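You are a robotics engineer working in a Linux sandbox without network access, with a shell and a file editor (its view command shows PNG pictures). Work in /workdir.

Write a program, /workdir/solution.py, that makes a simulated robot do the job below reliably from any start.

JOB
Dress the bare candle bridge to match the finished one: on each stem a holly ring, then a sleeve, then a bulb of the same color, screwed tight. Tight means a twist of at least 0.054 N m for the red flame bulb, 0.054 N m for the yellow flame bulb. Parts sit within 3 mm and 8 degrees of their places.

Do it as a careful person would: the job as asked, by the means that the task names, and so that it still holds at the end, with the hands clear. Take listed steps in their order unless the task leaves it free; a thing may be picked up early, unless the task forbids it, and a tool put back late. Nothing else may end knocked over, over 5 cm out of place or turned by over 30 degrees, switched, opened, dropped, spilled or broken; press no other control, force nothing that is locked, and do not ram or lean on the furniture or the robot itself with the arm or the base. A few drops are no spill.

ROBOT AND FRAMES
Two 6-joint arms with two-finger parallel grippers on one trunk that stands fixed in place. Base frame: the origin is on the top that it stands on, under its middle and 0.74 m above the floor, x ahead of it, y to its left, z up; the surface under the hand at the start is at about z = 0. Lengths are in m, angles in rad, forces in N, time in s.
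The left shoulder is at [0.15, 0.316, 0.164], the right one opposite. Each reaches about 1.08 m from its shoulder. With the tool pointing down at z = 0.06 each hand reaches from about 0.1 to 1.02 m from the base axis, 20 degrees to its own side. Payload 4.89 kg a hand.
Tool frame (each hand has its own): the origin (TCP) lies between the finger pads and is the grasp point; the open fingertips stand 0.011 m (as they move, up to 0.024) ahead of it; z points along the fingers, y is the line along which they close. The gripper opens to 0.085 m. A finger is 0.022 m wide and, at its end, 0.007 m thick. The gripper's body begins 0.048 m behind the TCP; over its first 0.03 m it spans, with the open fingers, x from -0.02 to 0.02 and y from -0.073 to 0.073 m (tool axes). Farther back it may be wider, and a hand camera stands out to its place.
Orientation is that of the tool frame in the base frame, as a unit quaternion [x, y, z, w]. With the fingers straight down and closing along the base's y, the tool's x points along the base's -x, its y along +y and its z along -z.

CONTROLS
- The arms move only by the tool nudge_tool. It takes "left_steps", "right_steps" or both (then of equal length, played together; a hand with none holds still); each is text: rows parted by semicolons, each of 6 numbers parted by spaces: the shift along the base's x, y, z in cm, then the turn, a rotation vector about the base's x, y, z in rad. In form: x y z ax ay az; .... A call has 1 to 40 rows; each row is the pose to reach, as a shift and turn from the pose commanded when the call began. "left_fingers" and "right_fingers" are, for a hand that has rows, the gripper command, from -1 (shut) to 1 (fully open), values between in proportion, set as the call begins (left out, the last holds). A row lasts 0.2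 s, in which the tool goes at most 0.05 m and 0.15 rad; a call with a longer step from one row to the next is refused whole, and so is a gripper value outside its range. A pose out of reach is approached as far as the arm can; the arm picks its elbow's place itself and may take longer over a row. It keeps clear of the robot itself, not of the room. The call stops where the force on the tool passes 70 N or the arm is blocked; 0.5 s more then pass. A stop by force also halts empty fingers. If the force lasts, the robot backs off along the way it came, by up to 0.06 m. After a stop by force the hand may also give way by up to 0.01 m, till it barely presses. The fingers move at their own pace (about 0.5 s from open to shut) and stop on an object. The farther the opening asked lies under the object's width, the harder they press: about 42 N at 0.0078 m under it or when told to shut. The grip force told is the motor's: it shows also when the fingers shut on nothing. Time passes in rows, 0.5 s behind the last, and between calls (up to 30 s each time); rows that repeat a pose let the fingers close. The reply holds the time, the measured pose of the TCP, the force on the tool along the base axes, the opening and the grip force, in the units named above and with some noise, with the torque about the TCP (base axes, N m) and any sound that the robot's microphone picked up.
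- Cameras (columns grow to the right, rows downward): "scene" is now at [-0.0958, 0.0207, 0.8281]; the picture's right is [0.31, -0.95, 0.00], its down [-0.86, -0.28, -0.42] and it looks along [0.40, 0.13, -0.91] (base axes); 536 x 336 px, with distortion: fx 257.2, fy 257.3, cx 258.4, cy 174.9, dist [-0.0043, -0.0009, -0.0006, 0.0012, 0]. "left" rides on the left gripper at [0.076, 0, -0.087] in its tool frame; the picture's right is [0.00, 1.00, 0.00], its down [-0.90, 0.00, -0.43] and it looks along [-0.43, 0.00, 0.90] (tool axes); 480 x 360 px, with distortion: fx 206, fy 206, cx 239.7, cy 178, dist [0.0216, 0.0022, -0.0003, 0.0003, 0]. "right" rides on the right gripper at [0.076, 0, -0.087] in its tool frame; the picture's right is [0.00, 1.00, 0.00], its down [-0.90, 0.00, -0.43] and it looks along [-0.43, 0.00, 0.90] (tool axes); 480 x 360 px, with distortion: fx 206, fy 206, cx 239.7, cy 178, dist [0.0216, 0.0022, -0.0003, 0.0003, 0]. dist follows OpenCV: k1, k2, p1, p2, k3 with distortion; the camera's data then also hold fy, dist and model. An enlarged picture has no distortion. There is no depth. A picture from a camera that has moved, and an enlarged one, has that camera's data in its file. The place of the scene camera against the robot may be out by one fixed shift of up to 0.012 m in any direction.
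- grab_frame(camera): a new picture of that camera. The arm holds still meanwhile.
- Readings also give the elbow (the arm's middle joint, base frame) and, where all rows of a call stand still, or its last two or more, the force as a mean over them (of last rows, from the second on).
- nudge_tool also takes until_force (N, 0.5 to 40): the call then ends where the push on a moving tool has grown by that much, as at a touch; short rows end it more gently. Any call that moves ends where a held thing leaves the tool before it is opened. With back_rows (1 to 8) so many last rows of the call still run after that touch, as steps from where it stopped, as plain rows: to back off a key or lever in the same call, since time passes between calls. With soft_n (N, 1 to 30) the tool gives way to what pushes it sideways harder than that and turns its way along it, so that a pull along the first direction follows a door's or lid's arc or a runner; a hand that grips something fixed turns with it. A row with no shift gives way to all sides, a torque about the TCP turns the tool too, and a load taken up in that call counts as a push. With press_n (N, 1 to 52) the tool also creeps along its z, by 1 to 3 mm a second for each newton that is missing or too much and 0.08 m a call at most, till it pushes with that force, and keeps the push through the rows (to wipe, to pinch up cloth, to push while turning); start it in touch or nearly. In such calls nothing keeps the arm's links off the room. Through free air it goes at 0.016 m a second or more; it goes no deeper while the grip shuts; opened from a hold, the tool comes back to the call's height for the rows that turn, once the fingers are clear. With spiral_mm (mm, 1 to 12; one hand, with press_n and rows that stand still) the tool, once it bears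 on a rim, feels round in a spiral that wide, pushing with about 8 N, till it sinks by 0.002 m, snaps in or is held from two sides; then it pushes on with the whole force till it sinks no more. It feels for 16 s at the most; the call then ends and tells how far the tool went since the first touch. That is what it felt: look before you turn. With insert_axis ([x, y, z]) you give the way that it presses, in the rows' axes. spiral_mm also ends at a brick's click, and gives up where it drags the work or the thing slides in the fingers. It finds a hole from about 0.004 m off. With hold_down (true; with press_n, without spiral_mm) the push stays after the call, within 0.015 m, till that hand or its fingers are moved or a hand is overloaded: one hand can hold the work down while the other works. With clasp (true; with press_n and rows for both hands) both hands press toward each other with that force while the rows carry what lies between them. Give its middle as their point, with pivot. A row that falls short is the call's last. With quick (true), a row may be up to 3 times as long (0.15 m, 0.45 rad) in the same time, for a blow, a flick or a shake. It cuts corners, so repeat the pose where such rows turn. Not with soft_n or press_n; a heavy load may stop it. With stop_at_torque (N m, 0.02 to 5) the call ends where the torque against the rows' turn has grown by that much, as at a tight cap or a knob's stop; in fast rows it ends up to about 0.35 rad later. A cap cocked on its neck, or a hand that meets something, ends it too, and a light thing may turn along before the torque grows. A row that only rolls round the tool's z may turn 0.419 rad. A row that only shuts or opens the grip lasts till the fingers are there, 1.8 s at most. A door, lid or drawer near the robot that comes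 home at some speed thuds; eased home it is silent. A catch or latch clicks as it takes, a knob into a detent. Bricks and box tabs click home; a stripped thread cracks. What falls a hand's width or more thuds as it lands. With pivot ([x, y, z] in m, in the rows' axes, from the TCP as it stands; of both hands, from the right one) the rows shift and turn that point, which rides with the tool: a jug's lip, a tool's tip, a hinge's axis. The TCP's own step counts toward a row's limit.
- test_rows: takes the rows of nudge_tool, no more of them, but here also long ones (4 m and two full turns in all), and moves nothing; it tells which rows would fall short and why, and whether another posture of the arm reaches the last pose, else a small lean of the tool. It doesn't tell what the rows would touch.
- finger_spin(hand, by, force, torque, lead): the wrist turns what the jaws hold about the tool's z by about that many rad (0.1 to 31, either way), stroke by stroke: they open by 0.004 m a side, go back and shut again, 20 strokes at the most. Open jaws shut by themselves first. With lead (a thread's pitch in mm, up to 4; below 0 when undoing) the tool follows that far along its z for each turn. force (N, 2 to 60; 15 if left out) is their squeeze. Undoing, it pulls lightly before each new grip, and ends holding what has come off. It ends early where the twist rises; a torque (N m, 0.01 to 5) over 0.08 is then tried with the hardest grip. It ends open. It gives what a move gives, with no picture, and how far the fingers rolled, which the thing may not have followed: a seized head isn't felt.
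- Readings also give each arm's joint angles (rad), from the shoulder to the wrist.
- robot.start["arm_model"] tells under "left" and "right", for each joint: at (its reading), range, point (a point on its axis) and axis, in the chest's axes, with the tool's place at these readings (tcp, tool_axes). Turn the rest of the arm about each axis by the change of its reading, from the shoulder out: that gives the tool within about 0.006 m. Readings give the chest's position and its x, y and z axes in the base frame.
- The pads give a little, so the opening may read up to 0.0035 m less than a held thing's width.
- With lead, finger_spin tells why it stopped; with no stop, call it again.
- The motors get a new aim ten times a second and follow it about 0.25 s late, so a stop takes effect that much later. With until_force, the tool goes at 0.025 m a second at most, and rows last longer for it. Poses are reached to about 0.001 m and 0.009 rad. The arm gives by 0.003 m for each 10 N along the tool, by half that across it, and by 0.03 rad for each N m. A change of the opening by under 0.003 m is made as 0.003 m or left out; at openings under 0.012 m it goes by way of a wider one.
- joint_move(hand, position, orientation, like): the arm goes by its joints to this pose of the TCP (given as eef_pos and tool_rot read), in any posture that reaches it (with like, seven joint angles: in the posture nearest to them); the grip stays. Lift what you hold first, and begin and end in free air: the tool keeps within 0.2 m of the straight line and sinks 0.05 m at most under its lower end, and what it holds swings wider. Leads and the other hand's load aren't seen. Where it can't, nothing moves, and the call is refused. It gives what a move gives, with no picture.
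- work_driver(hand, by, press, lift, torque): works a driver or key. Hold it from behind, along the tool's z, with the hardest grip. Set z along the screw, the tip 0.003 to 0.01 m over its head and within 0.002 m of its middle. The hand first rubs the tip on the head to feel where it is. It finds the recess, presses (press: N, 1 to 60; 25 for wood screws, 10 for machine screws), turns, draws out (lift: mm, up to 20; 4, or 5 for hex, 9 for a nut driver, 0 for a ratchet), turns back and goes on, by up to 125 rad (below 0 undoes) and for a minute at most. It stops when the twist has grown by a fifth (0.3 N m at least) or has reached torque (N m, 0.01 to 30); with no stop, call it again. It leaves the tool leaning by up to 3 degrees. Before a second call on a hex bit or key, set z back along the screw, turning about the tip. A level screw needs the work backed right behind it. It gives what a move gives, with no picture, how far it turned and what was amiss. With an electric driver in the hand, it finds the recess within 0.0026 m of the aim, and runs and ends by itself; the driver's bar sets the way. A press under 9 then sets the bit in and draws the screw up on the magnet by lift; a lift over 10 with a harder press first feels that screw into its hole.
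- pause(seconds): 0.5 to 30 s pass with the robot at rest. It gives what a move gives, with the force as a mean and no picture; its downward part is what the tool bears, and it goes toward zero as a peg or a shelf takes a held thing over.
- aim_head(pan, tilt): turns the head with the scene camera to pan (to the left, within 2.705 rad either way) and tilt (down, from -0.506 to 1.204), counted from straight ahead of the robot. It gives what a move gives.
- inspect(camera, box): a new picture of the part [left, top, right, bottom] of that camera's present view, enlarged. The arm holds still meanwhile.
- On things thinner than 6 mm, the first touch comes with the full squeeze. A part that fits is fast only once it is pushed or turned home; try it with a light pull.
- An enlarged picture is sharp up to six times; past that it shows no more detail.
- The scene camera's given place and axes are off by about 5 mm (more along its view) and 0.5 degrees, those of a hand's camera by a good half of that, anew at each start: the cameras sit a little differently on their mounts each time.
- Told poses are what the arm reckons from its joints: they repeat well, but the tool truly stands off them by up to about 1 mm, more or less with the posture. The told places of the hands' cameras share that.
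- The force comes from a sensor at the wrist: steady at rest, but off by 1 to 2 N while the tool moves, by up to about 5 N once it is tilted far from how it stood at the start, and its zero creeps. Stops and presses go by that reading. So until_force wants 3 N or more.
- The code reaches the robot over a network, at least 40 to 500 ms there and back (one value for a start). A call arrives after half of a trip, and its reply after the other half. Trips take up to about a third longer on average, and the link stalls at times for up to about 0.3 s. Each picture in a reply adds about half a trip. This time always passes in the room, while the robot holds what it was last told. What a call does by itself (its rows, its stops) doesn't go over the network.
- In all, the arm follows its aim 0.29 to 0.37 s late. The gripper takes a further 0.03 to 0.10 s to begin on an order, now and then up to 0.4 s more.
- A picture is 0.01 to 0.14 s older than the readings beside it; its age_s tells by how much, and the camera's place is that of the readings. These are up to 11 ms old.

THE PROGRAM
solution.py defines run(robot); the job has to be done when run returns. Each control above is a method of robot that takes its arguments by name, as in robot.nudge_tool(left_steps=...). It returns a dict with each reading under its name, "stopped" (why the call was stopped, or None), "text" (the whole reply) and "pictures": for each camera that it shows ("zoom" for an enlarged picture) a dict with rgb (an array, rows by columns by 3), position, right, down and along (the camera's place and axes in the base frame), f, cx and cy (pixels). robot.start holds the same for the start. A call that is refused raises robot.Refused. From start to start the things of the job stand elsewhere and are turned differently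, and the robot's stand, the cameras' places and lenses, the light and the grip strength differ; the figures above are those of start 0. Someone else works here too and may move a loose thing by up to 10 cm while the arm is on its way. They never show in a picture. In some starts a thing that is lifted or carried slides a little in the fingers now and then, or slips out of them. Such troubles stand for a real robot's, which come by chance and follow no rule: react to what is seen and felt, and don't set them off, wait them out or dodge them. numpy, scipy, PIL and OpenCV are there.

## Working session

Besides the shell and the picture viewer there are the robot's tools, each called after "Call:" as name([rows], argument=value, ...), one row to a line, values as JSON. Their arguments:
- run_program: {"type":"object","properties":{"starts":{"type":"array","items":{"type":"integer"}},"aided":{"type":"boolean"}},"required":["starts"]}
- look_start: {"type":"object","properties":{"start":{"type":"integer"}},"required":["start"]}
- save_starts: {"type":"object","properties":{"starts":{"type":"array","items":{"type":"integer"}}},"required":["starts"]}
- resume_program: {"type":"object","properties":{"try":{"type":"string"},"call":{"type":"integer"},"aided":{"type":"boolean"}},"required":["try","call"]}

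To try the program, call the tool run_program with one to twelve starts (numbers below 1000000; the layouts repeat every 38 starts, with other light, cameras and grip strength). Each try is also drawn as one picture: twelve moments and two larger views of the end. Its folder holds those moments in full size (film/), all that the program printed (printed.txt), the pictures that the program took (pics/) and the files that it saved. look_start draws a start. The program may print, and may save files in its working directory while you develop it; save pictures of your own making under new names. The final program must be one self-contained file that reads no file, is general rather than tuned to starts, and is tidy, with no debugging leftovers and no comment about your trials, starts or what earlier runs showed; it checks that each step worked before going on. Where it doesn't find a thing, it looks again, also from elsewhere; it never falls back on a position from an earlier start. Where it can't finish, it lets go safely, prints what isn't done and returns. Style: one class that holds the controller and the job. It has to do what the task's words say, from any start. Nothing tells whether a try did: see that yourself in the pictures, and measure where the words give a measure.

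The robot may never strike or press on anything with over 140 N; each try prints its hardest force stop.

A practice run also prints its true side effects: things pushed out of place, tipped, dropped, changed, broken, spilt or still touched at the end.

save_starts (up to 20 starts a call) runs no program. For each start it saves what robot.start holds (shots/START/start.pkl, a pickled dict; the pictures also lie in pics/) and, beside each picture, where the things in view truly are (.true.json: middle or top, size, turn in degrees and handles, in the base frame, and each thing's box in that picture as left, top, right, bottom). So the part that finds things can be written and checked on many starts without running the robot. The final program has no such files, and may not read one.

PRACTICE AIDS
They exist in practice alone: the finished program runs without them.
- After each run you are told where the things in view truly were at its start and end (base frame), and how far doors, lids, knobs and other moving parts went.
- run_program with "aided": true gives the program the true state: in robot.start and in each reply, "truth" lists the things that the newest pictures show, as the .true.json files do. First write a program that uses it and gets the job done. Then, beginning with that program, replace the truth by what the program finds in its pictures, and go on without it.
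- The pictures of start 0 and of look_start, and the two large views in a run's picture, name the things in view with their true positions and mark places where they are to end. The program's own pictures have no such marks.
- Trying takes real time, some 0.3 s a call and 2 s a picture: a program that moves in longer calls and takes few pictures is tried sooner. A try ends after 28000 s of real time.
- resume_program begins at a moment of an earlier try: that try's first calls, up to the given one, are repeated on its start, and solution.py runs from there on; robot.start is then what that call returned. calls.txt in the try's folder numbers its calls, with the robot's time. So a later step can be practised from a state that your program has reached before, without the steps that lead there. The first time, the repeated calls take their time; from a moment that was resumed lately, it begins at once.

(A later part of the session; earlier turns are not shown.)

View /workdir/dev/m1.png

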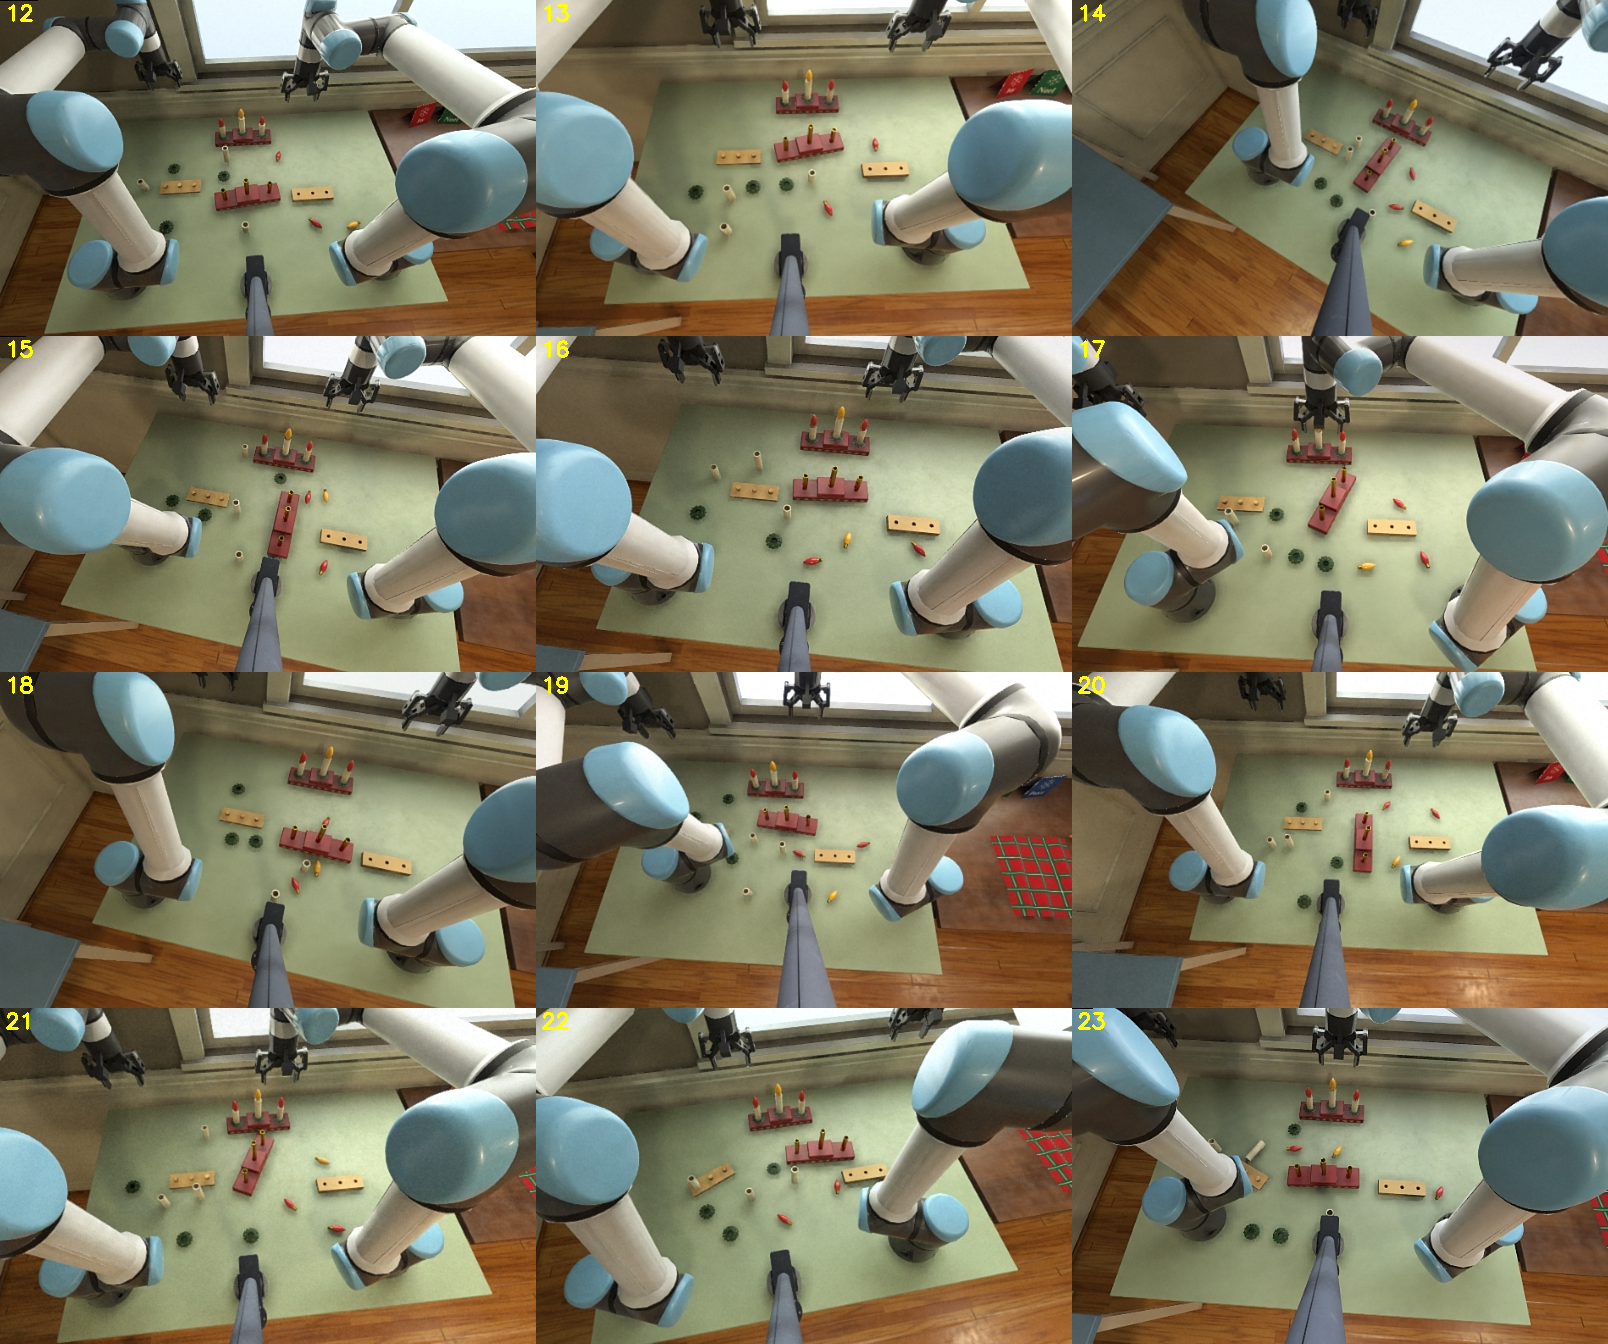

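View /workdir/dev/m2.png

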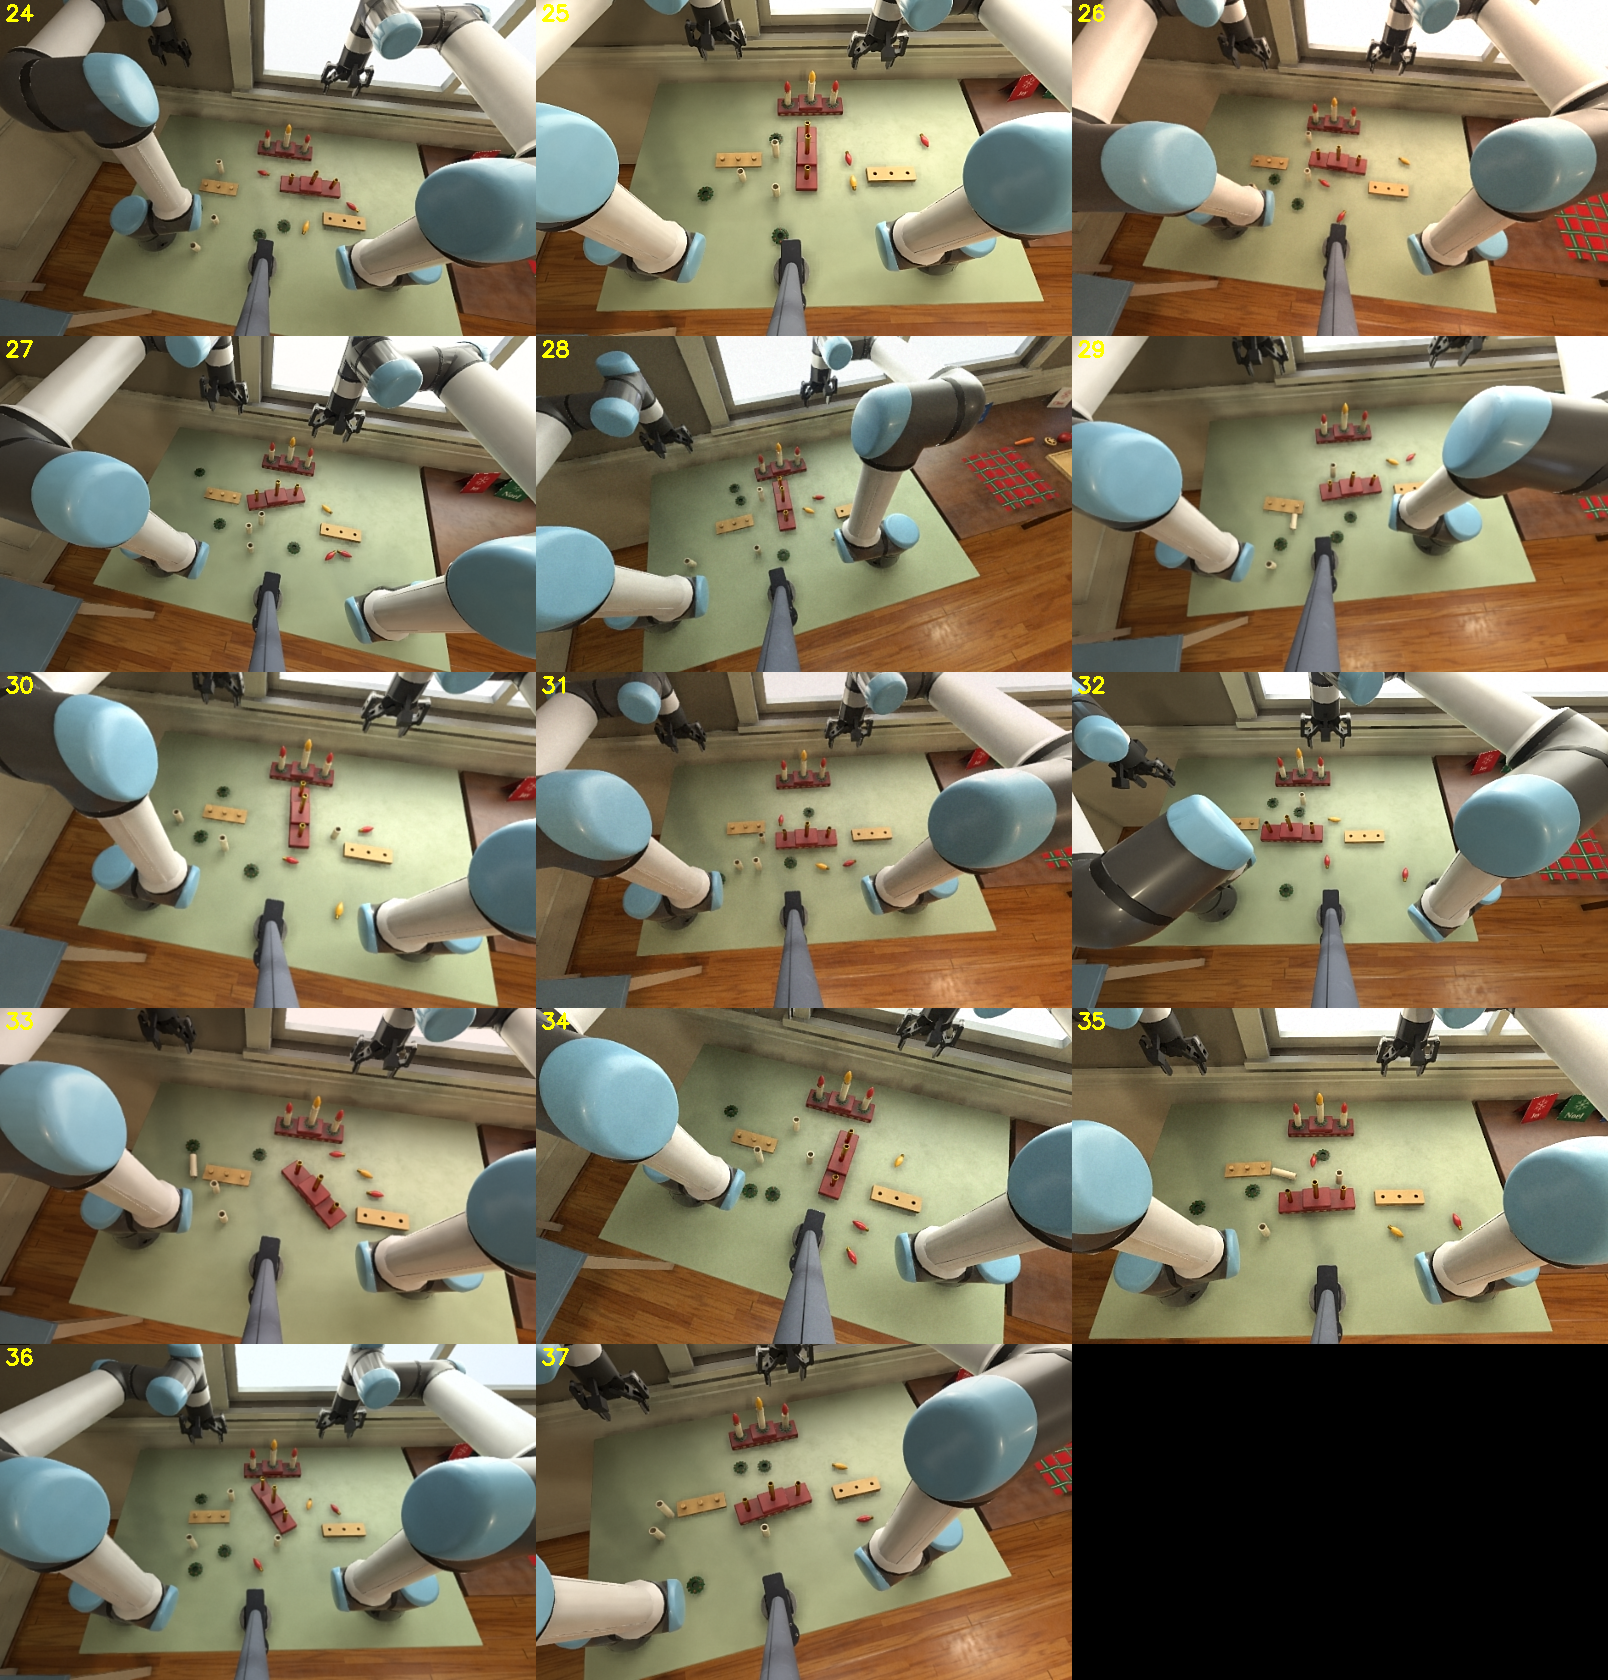

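```bash
cd /workdir; cat > dev/lib.py <<'E'
import numpy as np, cv2, pickle, json
from scipy.spatial.transform import Rotation as Rot
def down(yaw=0.0, lean=0.0):
    """tool pointing down; camera on the side opposite to heading yaw; lean tips fingers toward heading"""
    return Rot.from_euler('z',yaw)*Rot.from_euler('y',-lean)*Rot.from_quat([0,1,0,0])
class C:
    def __init__(s,robot):
        s.r=robot; s.last=robot.start; s.n=0
        s.cmd={h:s.pose(h) for h in('left','right')}
        s.truth=robot.start.get('truth')
    def pose(s,h): return np.array(s.last[h+'_eef_pos']),Rot.from_quat(s.last[h+'_tool_rot'])
    def call(s,name,**k):
        r=getattr(s.r,name)(**k)
        if 'left_eef_pos' in r or 'right_eef_pos' in r: s.last={**s.last,**r}
        return r
    def go(s,h,p=None,R=None,f=None,step=0.04,hold=0,**k):
        p0,R0=s.cmd[h]
        p=p0 if p is None else np.array(p,float); R=R0 if R is None else R
        rv=(R*R0.inv()).as_rotvec(); d=p-p0
        n=max(1,int(np.ceil(max(np.linalg.norm(d)/step,np.linalg.norm(rv)/0.14))))
        rows=[np.r_[d*100*i/n,rv*i/n] for i in range(1,n+1)]
        rows+=rows[-1:]*hold
        kw={h+'_steps':'; '.join(' '.join('%.4f'%v for v in r) for r in rows)}
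        if f is not None: kw[h+'_fingers']=f
        r=s.call('nudge_tool',**kw,**k)
        s.cmd[h]=(p,R)
        if r['stopped'] or k: s.cmd[h]=s.pose(h)
        return r
    def save(s,name,pic):
        pickle.dump(pic,open(name+'.pkl','wb'))
        cv2.imwrite(name+'.png',pic['rgb'][:,:,::-1])
def proj(pic,P):
    d=np.atleast_2d(P)-pic['position']
    z=d@pic['along']
    return np.c_[pic['cx']+pic['f']*(d@pic['right'])/z,pic['cy']+pic.get('fy',pic['f'])*(d@pic['down'])/z]
E
cat > dev/e1.py <<'E'
def run(robot):
    c=C(robot); print(robot.start['truth'] if 'truth' in robot.start else None)
    def zoom(h,P,name,half):
        r=c.call('grab_frame',camera=h); pic=r['pictures'][h]
        u,v=proj(pic,P)[0]
        r=c.call('inspect',camera=h,box=[int(u-half*4/3),int(v-half),int(u+half*4/3),int(v+half)])
        z=r['pictures']['zoom']; c.save(name,z); print(name,{k:(v.shape if k=='rgb' else v) for k,v in z.items()})
        return r
    r=c.go('right',[0.40,0.12,0.27],down(0,0.3)); print(r['text'], r.keys(), r['pictures'].keys())
    r=zoom('right',[0.51,0.12,0.1],'fin',120); print(r['text'])
    zoom('right',[0.51,0.12,0.16],'fin2',40)
    c.go('right',[0.29,0.09,0.20],down(0,0))
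    zoom('right',[0.252,0.09,0.14],'stem_top',40)
    zoom('right',[0.252,0.09,0.04],'bare',150)
    c.go('right',[0.31,-0.122,0.20],down(0,0))
    c.go('right',[0.31,-0.122,0.06],down(0,0))
    zoom('right',[0.283,-0.122,0.011],'bulb',45)
    zoom('right',[0.21,-0.14,0.02],'holder',100)
    c.go('right',[0.31,-0.122,0.22],down(0,0))
    c.go('right',[0.41,-0.2,0.22],down(np.pi/2,0))
    c.go('right',[0.45,-0.1,0.25],down(np.pi*0.9,0.7))
    zoom('right',[0.0,0,0.2],'post',150)
    r=c.call('test_rows',right_steps='0 0 -10 0 0 0; -40 0 -10 0 0 0'); print(r['text'], r.keys())
    c.go('right',[0.41,-0.2,0.25],down(np.pi/2,0))
    c.go('right',[0.41,-0.3,0.25],down(0,0))
    c.go('left',[0.42,0.14,0.25],down(-np.pi/2,0))
    c.go('left',[0.41,0.11,0.13],down(-np.pi/2,0))
    zoom('left',[0.407,0.108,0.01],'ring',35)
    zoom('left',[0.407,0.183,0.085],'sleeve',50)
    c.go('left',[0.42,0.14,0.25],down(-np.pi/2,0))
    c.go('left',[0.30,0.38,0.25],down(0,0))
    c.go('left',[0.30,0.38,0.1],down(0,0))
    zoom('left',[0.28,0.38,0.01],'peg',80)
    r=c.call('pause',seconds=0.5); print(r['text'])
E
cat dev/lib.py dev/e1.py > solution.py
```

```text
(no output)
```

Call:
run_program(starts=[0], aided=true)

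```text
start 0: the program crashed; ended at 6 s after 10 calls; force stops 0; side effects: none; picture: runs/004_start0/film.png
truly, at the start (base frame, m): bare candle bridge middle [0.252, 0.09, 0.071], turned -92.0 degrees; holly ring middle [0.183, 0.35, 0.006], turned 178.0 degrees; short candle sleeve middle [0.139, 0.284, 0.03], turned 103.0 degrees; holly ring middle [0.084, 0.076, 0.006], turned -19.0 degrees; tall candle sleeve middle [0.407, 0.183, 0.043], turned 55.0 degrees; holly ring middle [0.407, 0.108, 0.006], turned -20.0 degrees; short candle sleeve middle [0.023, 0.139, 0.03], turned -35.0 degrees; red flame bulb middle [0.283, -0.122, 0.011], turned 86.0 degrees; yellow flame bulb middle [0.12, -0.174, 0.011], turned 127.0 degrees; red flame bulb middle [0.352, 0.011, 0.011], turned -163.0 degrees; finished candle bridge middle [0.51, 0.12, 0.093], turned -90.0 degrees; bulb holder middle [0.21, -0.14, 0.01], turned -90.0 degrees; peg board middle [0.28, 0.38, 0.013], turned -90.0 degrees
truly, at the end (base frame, m): bare candle bridge middle [0.252, 0.09, 0.071], turned -92.0 degrees; holly ring middle [0.183, 0.35, 0.006], turned 178.0 degrees; short candle sleeve middle [0.139, 0.284, 0.03], turned 103.0 degrees; holly ring middle [0.084, 0.076, 0.006], turned -19.0 degrees; tall candle sleeve middle [0.407, 0.183, 0.043], turned 55.0 degrees; holly ring middle [0.407, 0.108, 0.006], turned -20.0 degrees; short candle sleeve middle [0.023, 0.139, 0.03], turned -35.0 degrees; red flame bulb middle [0.283, -0.122, 0.011], turned 86.0 degrees; yellow flame bulb middle [0.12, -0.174, 0.011], turned 127.0 degrees; red flame bulb middle [0.352, 0.011, 0.011], turned -163.0 degrees; finished candle bridge middle [0.51, 0.12, 0.093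], turned -90.0 degrees; bulb holder middle [0.21, -0.14, 0.01], turned -90.0 degrees; peg board middle [0.28, 0.38, 0.013], turned -90.0 degrees
ger_gap: 0.0853
right_gripper_force: 0.0
right_joint angles: [0.885, 0.262, 0.0, 1.545, 1.993, 1.801, 0.866]
right_elbow: [0.1239, -0.3299, 0.575]
right joints allow a turn about the tool's z of: [2.094, -3.84]
chest position: [-0.0001, -0.0001, 0.164]
chest axes: [[1.0, 0.0, 0.0], [0.0, 1.0, 0.0], [0.0, 0.0, 1.0]]
head pan, tilt: [0.311, 1.133] dict_keys(['stopped', 'text', 'time_s', 'left_eef_pos', 'left_tool_rot', 'left_wrist_force', 'left_torque', 'left_finger_gap', 'left_gripper_force', 'left_joint angles', 'left_elbow', 'right_eef_pos', 'right_tool_rot', 'right_wrist_force', 'right_torque', 'right_finger_gap', 'right_gripper_force', 'right_joint angles', 'right_elbow', "right joints allow a turn about the tool's z of", 'chest position', 'chest axes', 'head pan, tilt', 'truth', 'pictures']) dict_keys([])
fin {'position': array([0.3015, 0.1206, 0.33  ]), 'right': array([ 0.0028,  1.    , -0.0027]), 'down': array([ 7.373e-01, -2.000e-04,  6.755e-01]), 'along': array([ 0.6755, -0.0039, -0.7373]), 'f': 310.0, 'cx': 239.6, 'cy': 181.9, 'age_s': 0.033, 'rgb': (358, 480, 3)}
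1.50 times; it has an f, cx and cy of its own
fin2 {'position': array([0.3015, 0.1206, 0.3301]), 'right': array([ 0.0028,  1.    , -0.0028]), 'down': array([ 7.374e-01, -2.000e-04,  6.754e-01]), 'along': array([ 0.6754, -0.0039, -0.7374]), 'f': 924.3, 'cx': 240.8, 'cy': 44.9, 'age_s': 0.044, 'rgb': (358, 480, 3)}
stem_top {'position': array([0.213 , 0.0898, 0.2862]), 'right': array([2.7e-03, 1.0e+00, 7.0e-04]), 'down': array([ 0.9018, -0.0027,  0.4321]), 'along': array([ 4.321e-01, -5.000e-04, -9.018e-01]), 'f': 925.8, 'cx': 240.8, 'cy': 353.6, 'age_s': 0.04, 'rgb': (358, 480, 3)}
Traceback (most recent call last):
  File "solution.py", line 49, in run
    zoom('right',[0.252,0.09,0.04],'bare',150)
    ~~~~^^^^^^^^^^^^^^^^^^^^^^^^^^^^^^^^^^^^^^
  File "solution.py", line 41, in zoom
    r=c.call('inspect',camera=h,box=[int(u-half*4/3),int(v-half),int(u+half*4/3),int(v+half)])
  File "solution.py", line 13, in call
    r=getattr(s.r,name)(**k)
Refused: -33 is not a number from 0 to 360
```

```bash
cd /workdir; sed -i 's/box=\[int(u-half\*4\/3),int(v-half),int(u+half\*4\/3),int(v+half)\]/box=[max(0,int(u-half*4\/3)),max(0,int(v-half)),min(480,int(u+half*4\/3)),min(360,int(v+half))]/' dev/e1.py; sed -i 's/print(name,{k.*$/pass/; s/; print(robot.start\[.truth.*$//' dev/e1.py; cat dev/lib.py dev/e1.py > solution.py; ls runs/004_start0 runs/004_start0/*/; cat runs/004_start0/calls.txt | cut -c1-200
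```

```text
runs/004_start0:
calls.txt
film
film.png
fin.pkl
fin.png
fin2.pkl
fin2.png
pics
printed.txt
solution.py
stem_top.pkl
stem_top.png

runs/004_start0/film/:
00_0s.png
01_0s.png
02_0s.png
03_5s.png
04_5s.png
05_5s.png
06_5s.png
07_5s.png
08_5s.png
09_6s.png
10_6s.png
11_6s.png

runs/004_start0/pics/:
000_left.json
000_left.png
000_right.json
000_right.png
000_scene.json
000_scene.png
002_right.json
002_right.png
003_zoom.json
003_zoom.png
004_right.json
004_right.png
005_zoom.json
005_zoom.png
007_right.json
007_right.png
008_zoom.json
008_zoom.png
010_right.json
010_right.png
1 1.4 s nudge_tool
2 1.6 s grab_frame
3 2.0 s inspect
4 2.4 s grab_frame
5 2.8 s inspect
6 4.7 s nudge_tool
7 4.9 s grab_frame
8 5.3 s inspect
9 5.7 s grab_frame
```

Call:
run_program(starts=[0])

```text
start 0: the program ran to its end; ended at 43 s after 36 calls; force stops 0; side effects: none; picture: runs/005_start0/film.png
truly, at the start (base frame, m): bare candle bridge middle [0.252, 0.09, 0.071], turned -92.0 degrees; holly ring middle [0.183, 0.35, 0.006], turned 178.0 degrees; short candle sleeve middle [0.139, 0.284, 0.03], turned 103.0 degrees; holly ring middle [0.084, 0.076, 0.006], turned -19.0 degrees; tall candle sleeve middle [0.407, 0.183, 0.043], turned 55.0 degrees; holly ring middle [0.407, 0.108, 0.006], turned -20.0 degrees; short candle sleeve middle [0.023, 0.139, 0.03], turned -35.0 degrees; red flame bulb middle [0.283, -0.122, 0.011], turned 86.0 degrees; yellow flame bulb middle [0.12, -0.174, 0.011], turned 127.0 degrees; red flame bulb middle [0.352, 0.011, 0.011], turned -163.0 degrees; finished candle bridge middle [0.51, 0.12, 0.093], turned -90.0 degrees; bulb holder middle [0.21, -0.14, 0.01], turned -90.0 degrees; peg board middle [0.28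, 0.38, 0.013], turned -90.0 degrees
truly, at the end (base frame, m): bare candle bridge middle [0.252, 0.09, 0.071], turned -92.0 degrees; holly ring middle [0.183, 0.35, 0.006], turned 178.0 degrees; holly ring middle [0.084, 0.076, 0.006], turned -19.0 degrees; tall candle sleeve middle [0.407, 0.183, 0.043], turned 55.0 degrees; holly ring middle [0.407, 0.108, 0.006], turned -20.0 degrees; short candle sleeve middle [0.023, 0.139, 0.03], turned -35.0 degrees; red flame bulb middle [0.283, -0.122, 0.011], turned 86.0 degrees; yellow flame bulb middle [0.12, -0.174, 0.011], turned 127.0 degrees; red flame bulb middle [0.352, 0.011, 0.011], turned -163.0 degrees; peg board middle [0.28, 0.38, 0.013], turned -90.0 degrees; finished candle bridge middle [0.51, 0.12, 0.093], turned -90.0 degrees; bulb holder middle [0.21, -0.14, 0.01], turned -90.0 degrees
time_s: 1.4
left_eef_pos: [0.4382, 0.5692, 0.3499]
left_tool_rot: [0.001, 1.0, 0.0, 0.0]
left_wrist_force: [-0.5, -0.2, -0.5]
left_torque: [0.04, -0.07, -0.01]
left_finger_gap: 0.0853
left_gripper_force: 0.0
left_joint angles: [-0.712, -0.257, 0.0, 1.784, 1.529, 1.571, -0.712]
left_elbow: [-0.017, 0.344, 0.575]
right_eef_pos: [0.4001, 0.1204, 0.2699]
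right_tool_rot: [0.001, 0.989, -0.002, 0.147]
right_wrist_force: [0.2, -0.7, -0.2]
right_torque: [0.07, 0.0, 0.04]
right_finger_gap: 0.0853
right_gripper_force: 0.0
right_joint angles: [0.885, 0.262, 0.0, 1.545, 1.993, 1.801, 0.866]
right_elbow: [0.1239, -0.3299, 0.575]
right joints allow a turn about the tool's z of: [2.094, -3.84]
chest position: [-0.0001, -0.0001, 0.164]
chest axes: [[1.0, 0.0, 0.0], [0.0, 1.0, 0.0], [0.0, 0.0, 1.0]]
head pan, tilt: [0.311, 1.133] dict_keys(['stopped', 'text', 'time_s', 'left_eef_pos', 'left_tool_rot', 'left_wrist_force', 'left_torque', 'left_finger_gap', 'left_gripper_force', 'left_joint angles', 'left_elbow', 'right_eef_pos', 'right_tool_rot', 'right_wrist_force', 'right_torque', 'right_finger_gap', 'right_gripper_force', 'right_joint angles', 'right_elbow', "right joints allow a turn about the tool's z of", 'chest position', 'chest axes', 'head pan, tilt', 'pictures']) dict_keys([])
1.50 times; it has an f, cx and cy of its own
every row is in reach dict_keys(['stopped', 'text', 'every row is in reach', 'pictures'])
time_s: 42.4
left_eef_pos: [0.2995, 0.3798, 0.0997]
left_tool_rot: [0.001, 1.0, 0.0, -0.002]
left_wrist_force: [-0.5, 0.0, -0.3]
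left_mean force: [-0.35, -0.04, -0.32]
left_torque: [0.0, -0.06, 0.02]
left_finger_gap: 0.0853
left_gripper_force: 0.1
left_joint angles: [-0.417, -0.637, 0.0, 2.639, 1.998, 1.571, -0.419]
left_elbow: [-0.168, 0.311, 0.5058]
right_eef_pos: [0.4097, -0.2997, 0.2495]
right_tool_rot: [-0.001, 1.0, -0.001, 0.0]
right_wrist_force: [0.4, 0.3, -0.3]
right_mean force: [0.34, 0.28, -0.21]
right_torque: [-0.06, 0.05, 0.0]
right_finger_gap: 0.0853
right_gripper_force: 0.3
right_joint angles: [-0.038, -0.337, 0.0, 2.096, 1.759, 1.573, -0.04]
right_elbow: [-0.0798, -0.4081, 0.5651]
chest position: [-0.0001, -0.0001, 0.164]
chest axes: [[1.0, 0.0, 0.0], [0.0, 1.0, 0.0], [0.0, 0.0, 1.0]]
head pan, tilt: [0.311, 1.133]
```

```bash
cd /workdir; cat > dev/tile.py <<'E'
import sys,cv2,numpy as np
out=sys.argv[1]; n=int(sys.argv[2]); fs=sys.argv[3:]
W,H=480,360
ims=[]
for f in fs:
    im=cv2.imread(f)
    k=min(W/im.shape[1],H/im.shape[0])
    if abs(k-1)>0.01: im=cv2.resize(im,None,fx=k,fy=k,interpolation=cv2.INTER_AREA if k<1 else cv2.INTER_CUBIC)
    c=np.zeros((H,W,3),np.uint8); c[:min(H,im.shape[0]),:min(W,im.shape[1])]=im[:H,:W]
    cv2.putText(c,f.split('/')[-1][:-4],(3,14),0,0.45,(0,255,255),1)
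    ims.append(c)
while len(ims)%n: ims.append(ims[0]*0)
cv2.imwrite(out,np.vstack([np.hstack(ims[i:i+n]) for i in range(0,len(ims),n)]))
E
cd runs/005_start0; python3 ../../dev/tile.py ../../dev/m.png 3 fin.png fin2.png stem_top.png bare.png bulb.png holder.png post.png ring.png sleeve.png peg.png pics/013_right.png pics/*22_right.png 2>&1 || ls pics
```

```text
[ WARN:0@0.035] global loadsave.cpp:275 findDecoder imread_('pics/013_right.png'): can't open/read file: check file path/integrity
Traceback (most recent call last):
  File "/workdir/runs/005_start0/../../dev/tile.py", line 7, in <module>
    k=min(W/im.shape[1],H/im.shape[0])
            ^^^^^^^^
AttributeError: 'NoneType' object has no attribute 'shape'
000_left.json
000_left.png
000_right.json
000_right.png
000_scene.json
000_scene.png
002_right.json
002_right.png
003_zoom.json
003_zoom.png
004_right.json
004_right.png
005_zoom.json
005_zoom.png
007_right.json
007_right.png
008_zoom.json
008_zoom.png
010_right.json
010_right.png
011_zoom.json
011_zoom.png
014_right.json
014_right.png
015_zoom.json
015_zoom.png
017_right.json
017_right.png
018_zoom.json
018_zoom.png
023_right.json
023_right.png
024_zoom.json
024_zoom.png
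032_left.json
032_left.png
033_zoom.json
033_zoom.png
034_left.json
034_left.png
035_zoom.json
035_zoom.png
040_left.json
040_left.png
041_zoom.json
041_zoom.png
```

```bash
cd /workdir/runs/005_start0; python3 ../../dev/tile.py ../../dev/m.png 3 fin.png fin2.png stem_top.png bare.png bulb.png holder.png post.png ring.png sleeve.png peg.png pics/014_right.png pics/023_right.png
```

```text
(no output)
```

View /workdir/dev/m.png

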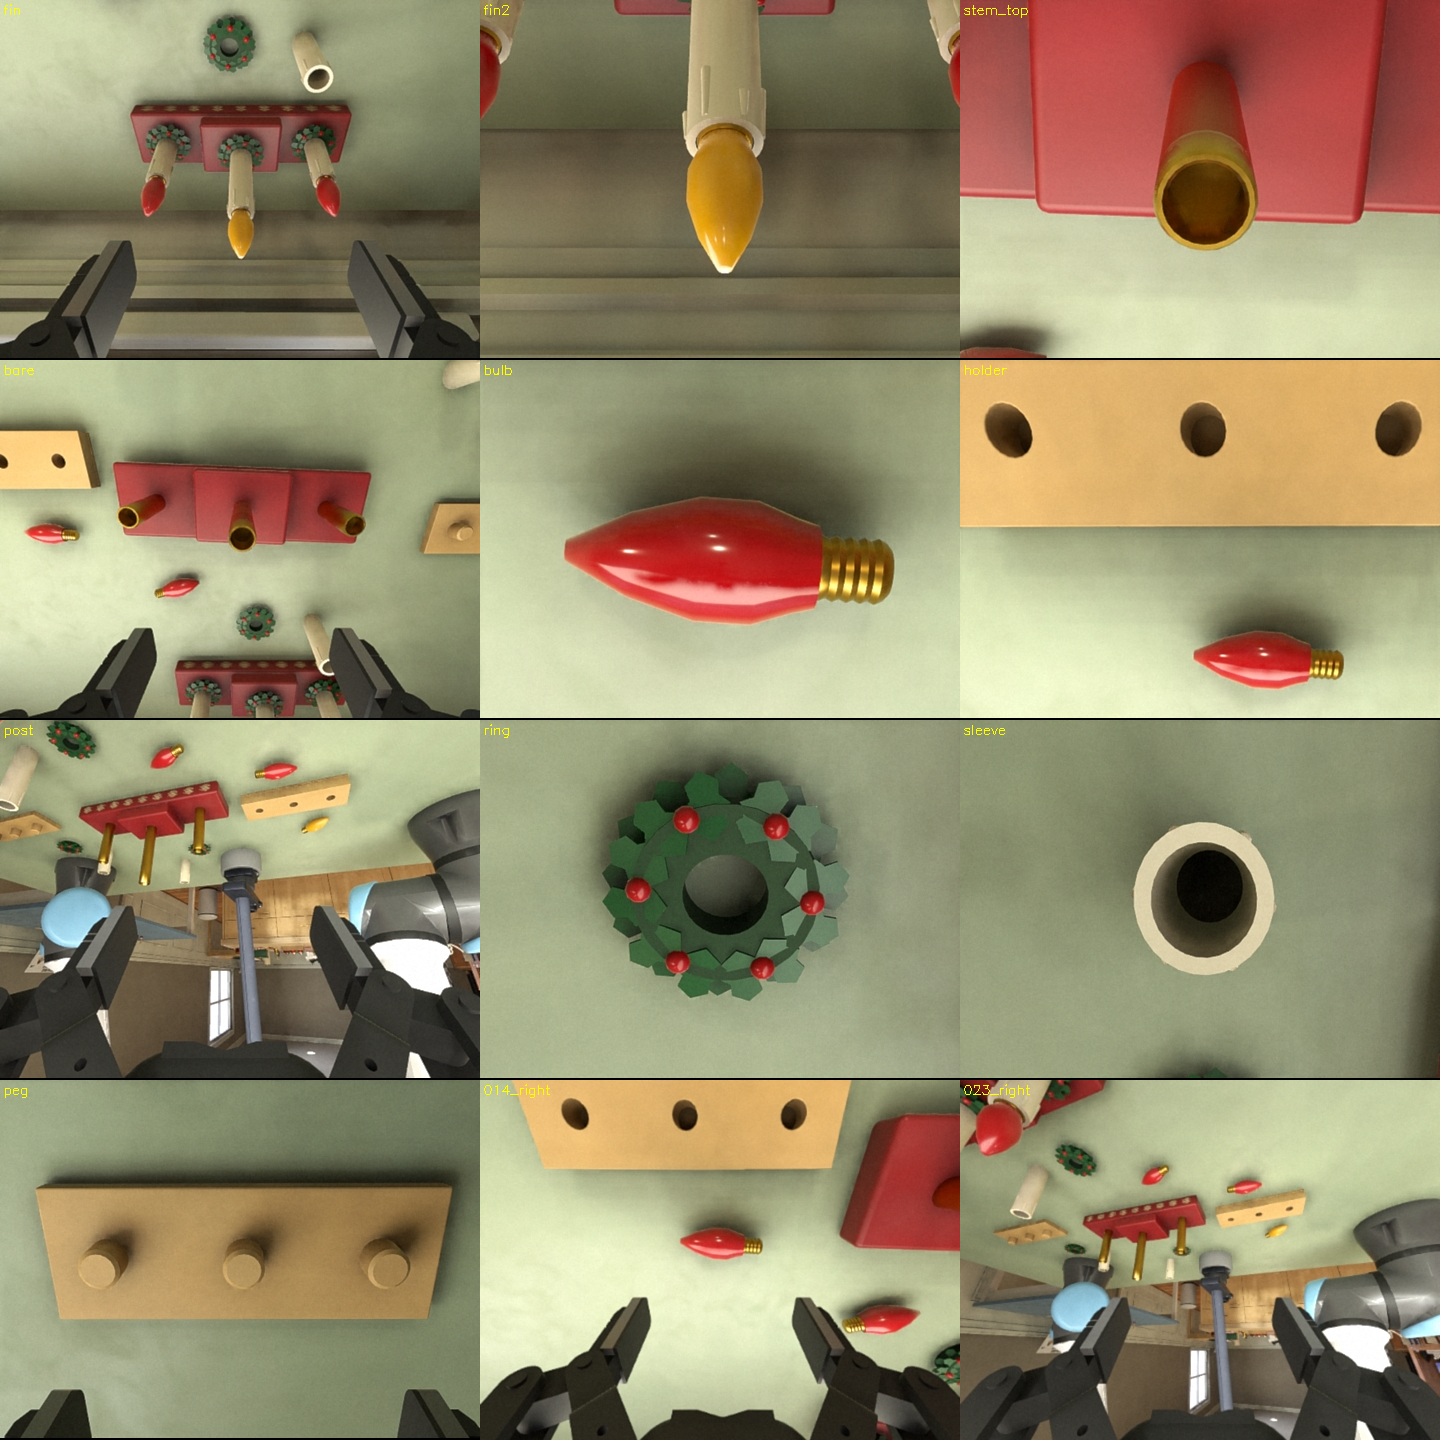

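```bash
cd /workdir; cat > dev/meas.py <<'E'
import pickle,numpy as np,cv2
def bp(pic,uv,z):
    uv=np.atleast_2d(np.array(uv,float))
    d=pic['along']+((uv[:,:1]-pic['cx'])/pic['f'])*pic['right']+((uv[:,1:]-pic['cy'])/pic['f'])*pic['down']
    return pic['position']+d*((z-pic['position'][2])/d[:,2:])
def ortho(pic,c,z,half,res):
    n=int(2*half/res)
    g=(np.arange(n)-(n-1)/2)*res
    X,Y=np.meshgrid(c[0]+g,c[1]+g,indexing='ij')
    d=np.stack([X,Y,np.full_like(X,z)],-1)-pic['position']
    w=d@pic['along']
    u=pic['cx']+pic['f']*(d@pic['right'])/w; v=pic['cy']+pic['f']*(d@pic['down'])/w
    return cv2.remap(pic['rgb'],u.astype('f4'),v.astype('f4'),cv2.INTER_CUBIC)
if __name__=='__main__':
    L=lambda n:pickle.load(open(f'runs/005_start0/{n}.pkl','rb'))
    np.set_printoptions(precision=4,suppress=True)
    p=L('stem_top'); a=bp(p,[[194,200],[298,200],[203,200],[289,200]],0.142); print('stem',a,np.linalg.norm(a[1]-a[0]),np.linalg.norm(a[3]-a[2]))
    p=L('sleeve'); a=bp(p,[[174,178],[314,178],[191,178],[297,178]],0.085); print('sleeve',a,np.linalg.norm(a[1]-a[0]),np.linalg.norm(a[3]-a[2]))
    p=L('ring'); a=bp(p,[[204,172],[288,172],[123,160],[369,160],[158,170],[332,182]],0.012); print('ring',a,np.linalg.norm(a[1]-a[0]),np.linalg.norm(a[3]-a[2]),np.linalg.norm(a[5]-a[4]))
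    p=L('holder'); a=bp(p,[[220,69],[266,69],[48,70],[438,68]],0.02); print('holder',a,np.linalg.norm(a[1]-a[0]),np.linalg.norm(a[3]-a[2]))
    p=L('peg'); a=bp(p,[[224,190],[264,190],[98,190],[389,188]],0.026); print('peg',a,np.linalg.norm(a[1]-a[0]),np.linalg.norm(a[3]-a[2]))
    p=L('bare')
    for z in (0.09,0.1,0.11,0.12): a=bp(p,[[128,157],[355,165]],z); print(z,a,np.linalg.norm(a[1]-a[0]))
    for z in (0.02,0.025,0.03): a=bp(p,[[114,103],[371,113],[123,175],[360,183]],z); print(z,np.linalg.norm(a[1]-a[0]),np.linalg.norm(a[3]-a[2]),np.linalg.norm(a[2]-a[0]))
    p=L('bulb'); c=bp(p,[250,200],0.011)[0]; im=ortho(p,c,0.011,0.035,0.0001)[:,:,::-1].copy()
    for i in range(0,700,50): cv2.line(im,(i,0),(i,699),(0,0,0),1); cv2.line(im,(0,i),(699,i),(0,0,0),1)
    cv2.imwrite('dev/m.png',im[150:550])
E
python3 dev/meas.py
```

```text
stem [[0.2545 0.0823 0.142 ]
 [0.2546 0.099  0.142 ]
 [0.2546 0.0838 0.142 ]
 [0.2546 0.0976 0.142 ]] 0.01668223424411913 0.013794924459342101
sleeve [[0.3962 0.1833 0.085 ]
 [0.4188 0.1832 0.085 ]
 [0.3989 0.1832 0.085 ]
 [0.4161 0.1832 0.085 ]] 0.022648472663057265 0.017148129236562434
ring [[0.399  0.111  0.012 ]
 [0.4163 0.1109 0.012 ]
 [0.3824 0.1136 0.012 ]
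 [0.4329 0.1135 0.012 ]
 [0.3895 0.1114 0.012 ]
 [0.4255 0.1087 0.012 ]] 0.017325488766674876 0.0504750377231747 0.03603757632198207
holder [[ 0.2132 -0.1456  0.02  ]
 [ 0.2132 -0.1327  0.02  ]
 [ 0.2133 -0.1941  0.02  ]
 [ 0.2131 -0.0843  0.02  ]] 0.012940627530815305 0.10974907427941122
peg [[0.2791 0.3737 0.026 ]
 [0.2791 0.3883 0.026 ]
 [0.279  0.3278 0.026 ]
 [0.2784 0.4336 0.026 ]] 0.01456220207347148 0.10584056373757494
0.09 [[0.2526 0.0029 0.09  ]
 [0.2593 0.1788 0.09  ]] 0.17605224897686259
0.1 [[0.2506 0.0074 0.1   ]
 [0.257  0.1743 0.1   ]] 0.16709284699330726
0.11 [[0.2486 0.0118 0.11  ]
 [0.2546 0.1698 0.11  ]] 0.15813344500975193
0.12 [[0.2465 0.0162 0.12  ]
 [0.2522 0.1653 0.12  ]] 0.1491740430261966
0.02 0.2479701197589754 0.2571642995089609 0.07060900802935145
0.025 0.24331777229633048 0.25233945336432756 0.06928426116200902
0.03 0.2386654248336855 0.24751460721969412 0.06795951429466661
```

View /workdir/dev/m.png

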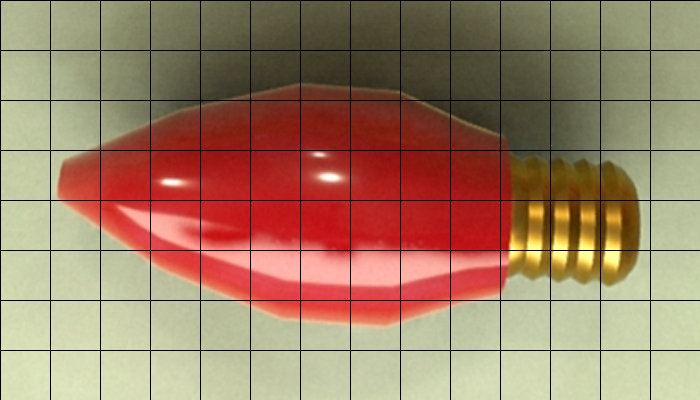

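```bash
cd /workdir; python3 - <<'E'
import pickle,numpy as np
from scipy.spatial.transform import Rotation as Rot
np.set_printoptions(precision=4,suppress=True,linewidth=200)
for s in list(range(0,38,3)):
    d=pickle.load(open(f'shots/{s}/start.pkl','rb'))
    o=[]
    for h in('left','right'):
        p=d['pictures'][h]; R=Rot.from_quat(d[h+'_tool_rot']).as_matrix()
        o+=[R.T@(p['position']-d[h+'_eef_pos']),R.T@p['along'],round(p['f']),p['rgb'].shape[:2],p['dist'][0]]
    p=d['pictures']['scene']
    print(s,*o,round(p['f']),p['rgb'].shape[:2],p['dist'][0],d['arm_model']['left']['point'][0])
E
```

```text
0 [ 0.0762  0.0007 -0.0864] [-0.4308 -0.0005  0.9024] 206 (360, 480) 0.0216 [ 0.0767 -0.0001 -0.086 ] [-0.4314 -0.0003  0.9021] 206 (360, 480) 0.0216 257 (336, 536) -0.0043 [0.06, 0.42, 0.0]
3 [ 0.0773 -0.0002 -0.0867] [-0.4312  0.0007  0.9023] 206 (360, 480) 0.0216 [ 0.0766 -0.0004 -0.0857] [-0.431   0.0008  0.9023] 206 (360, 480) 0.0216 271 (336, 536) -0.0043 [0.06, 0.42, 0.0]
6 [ 0.0758 -0.0005 -0.0868] [-0.4291  0.0001  0.9033] 206 (360, 480) 0.0216 [ 0.0757  0.0001 -0.0864] [-0.4287 -0.0003  0.9035] 206 (360, 480) 0.0216 251 (336, 536) -0.0043 [0.06, 0.42, 0.0]
9 [ 0.0773  0.0001 -0.0869] [-0.4315 -0.0016  0.9021] 206 (360, 480) 0.0216 [ 0.0765 -0.0002 -0.0864] [-0.4298 -0.0013  0.903 ] 206 (360, 480) 0.0216 246 (336, 536) -0.0043 [0.06, 0.42, 0.0]
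12 [ 0.0759  0.0005 -0.0866] [-0.43    0.001   0.9028] 206 (360, 480) 0.0216 [ 0.0763  0.0003 -0.0863] [-0.4293  0.0016  0.9033] 206 (360, 480) 0.0216 234 (336, 536) -0.0043 [0.06, 0.42, 0.0]
15 [ 0.076  -0.0003 -0.0868] [-0.4288 -0.001   0.9034] 206 (360, 480) 0.0216 [ 0.0758  0.     -0.0863] [-0.4301 -0.0001  0.9028] 206 (360, 480) 0.0216 238 (336, 536) -0.0043 [0.06, 0.42, 0.0]
18 [ 0.077   0.0001 -0.0868] [-0.4296 -0.0005  0.9031] 206 (360, 480) 0.0216 [ 0.0765 -0.0002 -0.0864] [-0.4301 -0.0004  0.9028] 206 (360, 480) 0.0216 261 (336, 536) -0.0043 [0.06, 0.42, 0.0]
21 [ 0.0765 -0.0005 -0.0865] [-0.43   -0.001   0.9029] 206 (360, 480) 0.0216 [ 0.0761 -0.0001 -0.0862] [-0.4304 -0.0009  0.9026] 206 (360, 480) 0.0216 260 (336, 536) -0.0043 [0.06, 0.42, 0.0]
24 [ 0.0762 -0.0009 -0.0867] [-0.4299 -0.0001  0.9029] 206 (360, 480) 0.0216 [ 0.076  -0.0005 -0.0862] [-0.4296  0.0002  0.903 ] 206 (360, 480) 0.0216 214 (336, 536) -0.0043 [0.06, 0.42, 0.0]
27 [ 0.0755 -0.0001 -0.0865] [-0.4304  0.0013  0.9026] 206 (360, 480) 0.0216 [ 0.076   0.     -0.0861] [-0.43    0.001   0.9029] 206 (360, 480) 0.0216 216 (336, 536) -0.0043 [0.06, 0.42, 0.0]
30 [ 0.0765  0.0007 -0.0867] [-0.4297 -0.0019  0.903 ] 206 (360, 480) 0.0216 [ 0.0765  0.0002 -0.0862] [-0.4303 -0.0019  0.9027] 206 (360, 480) 0.0216 259 (336, 536) -0.0043 [0.06, 0.42, 0.0]
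33 [ 0.0753 -0.0004 -0.0864] [-0.4312 -0.0001  0.9022] 206 (360, 480) 0.0216 [ 0.0761  0.0003 -0.0859] [-0.4318  0.0001  0.902 ] 206 (360, 480) 0.0216 263 (336, 536) -0.0043 [0.06, 0.42, 0.0]
36 [ 0.0769 -0.0002 -0.0867] [-0.4309 -0.0007  0.9024] 206 (360, 480) 0.0216 [ 0.076  -0.0002 -0.0863] [-0.4308 -0.0002  0.9024] 206 (360, 480) 0.0216 238 (336, 536) -0.0043 [0.06, 0.42, 0.0]
```

```bash
cd /workdir; cat > dev/e2.py <<'E'
def run(robot):
    c=C(robot); log=[]
    def zoom(h,P,name,half):
        p,R=c.pose(h); M=R.as_matrix()
        pic=dict(position=p+M@[0.076,0,-0.0865],right=M@[0,1,0],down=M@[-0.903,0,-0.43],along=M@[-0.43,0,0.903],f=206,cx=240,cy=178)
        u,v=proj(pic,P)[0]
        u=np.clip(u,half*4/3,480-half*4/3); v=np.clip(v,half,360-half)
        r=c.call('inspect',camera=h,box=[int(u-half*4/3),int(v-half),int(u+half*4/3),int(v+half)])
        log.append(dict(name=name,h=h,P=P,pic=r['pictures']['zoom'],read={k:v for k,v in c.last.items() if k not in('pictures','text')}))
    S=np.array([0.252,0.09,0.142])
    c.go('right',[0.30,0.05,0.30],down(0.8))
    for z in (0.18,0.26):
        for yaw in (0.8,-0.77,0.8,2.37,3.5,2.37):
            c.go('right',[S[0],S[1],z],down(yaw),hold=1)
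            zoom('right',S,'mid',30)
    c.go('right',[S[0],S[1],0.24],down(0),hold=1)
    zoom('right',S+[-0.003,-0.08,-0.04],'side',30); zoom('right',S+[0.003,0.08,-0.04],'side2',30); zoom('right',S-[0,0,0.1],'all',130)
    c.go('right',[0.30,-0.12,0.25],down(1.57))
    c.go('right',[0.25,-0.09,0.12],down(1.57,0.9))
    zoom('right',S-[0,0,0.06],'end',90)
    c.go('right',[0.25,-0.12,0.27],down(1.57,0.3))
    c.go('right',[0.42,-0.1,0.3],down(2.9,0.3))
    c.go('right',[0.40,-0.1,0.15],down(2.9,0.9))
    zoom('right',[0,0,0.12],'post1',80); zoom('right',S-[0,0,0.06],'front',90)
    c.go('right',[0.42,-0.1,0.3],down(2.9,0.3))
    c.go('right',[0.3,-0.25,0.3],down(1.9,0.3))
    c.go('right',[0.08,-0.18,0.3],down(1.7,0.7))
    zoom('right',[0,0,0.15],'post2',150)
    c.go('right',[0.3,-0.25,0.3],down(1.2,0.))
    c.go('right',[0.4,-0.3,0.3],down(0,0.))
    c.go('left',[S[0],S[1]+0.05,0.30],down(-0.8))
    for z in (0.18,0.26):
        for yaw in (-0.8,0.77,-0.8,-2.37,-3.5,-2.37):
            c.go('left',[S[0],S[1],z],down(yaw),hold=1)
            zoom('left',S,'mid',30)
    c.go('left',[0.4,0.15,0.3],down(-1.57,0.))
    c.go('right',[0.4,-0.12,0.3],down(1.57,1.3))
    zoom('right',[0.4,0.15,0.38],'grip1',100)
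    c.go('left',None,down(0,0.))
    zoom('right',[0.4,0.15,0.38],'grip2',100)
    c.go('left',None,down(1.57,0.))
    zoom('right',[0.4,0.15,0.36],'grip3',100)
    c.go('left',None,None,f=-0.45,hold=3)
    zoom('right',[0.4,0.15,0.36],'grip4',100)
    c.go('left',None,down(0,0.))
    zoom('right',[0.4,0.15,0.36],'grip5',100)
    pickle.dump(log,open('log.pkl','wb'))
E
cat dev/lib.py dev/e2.py > solution.py
```

```text
(no output)
```

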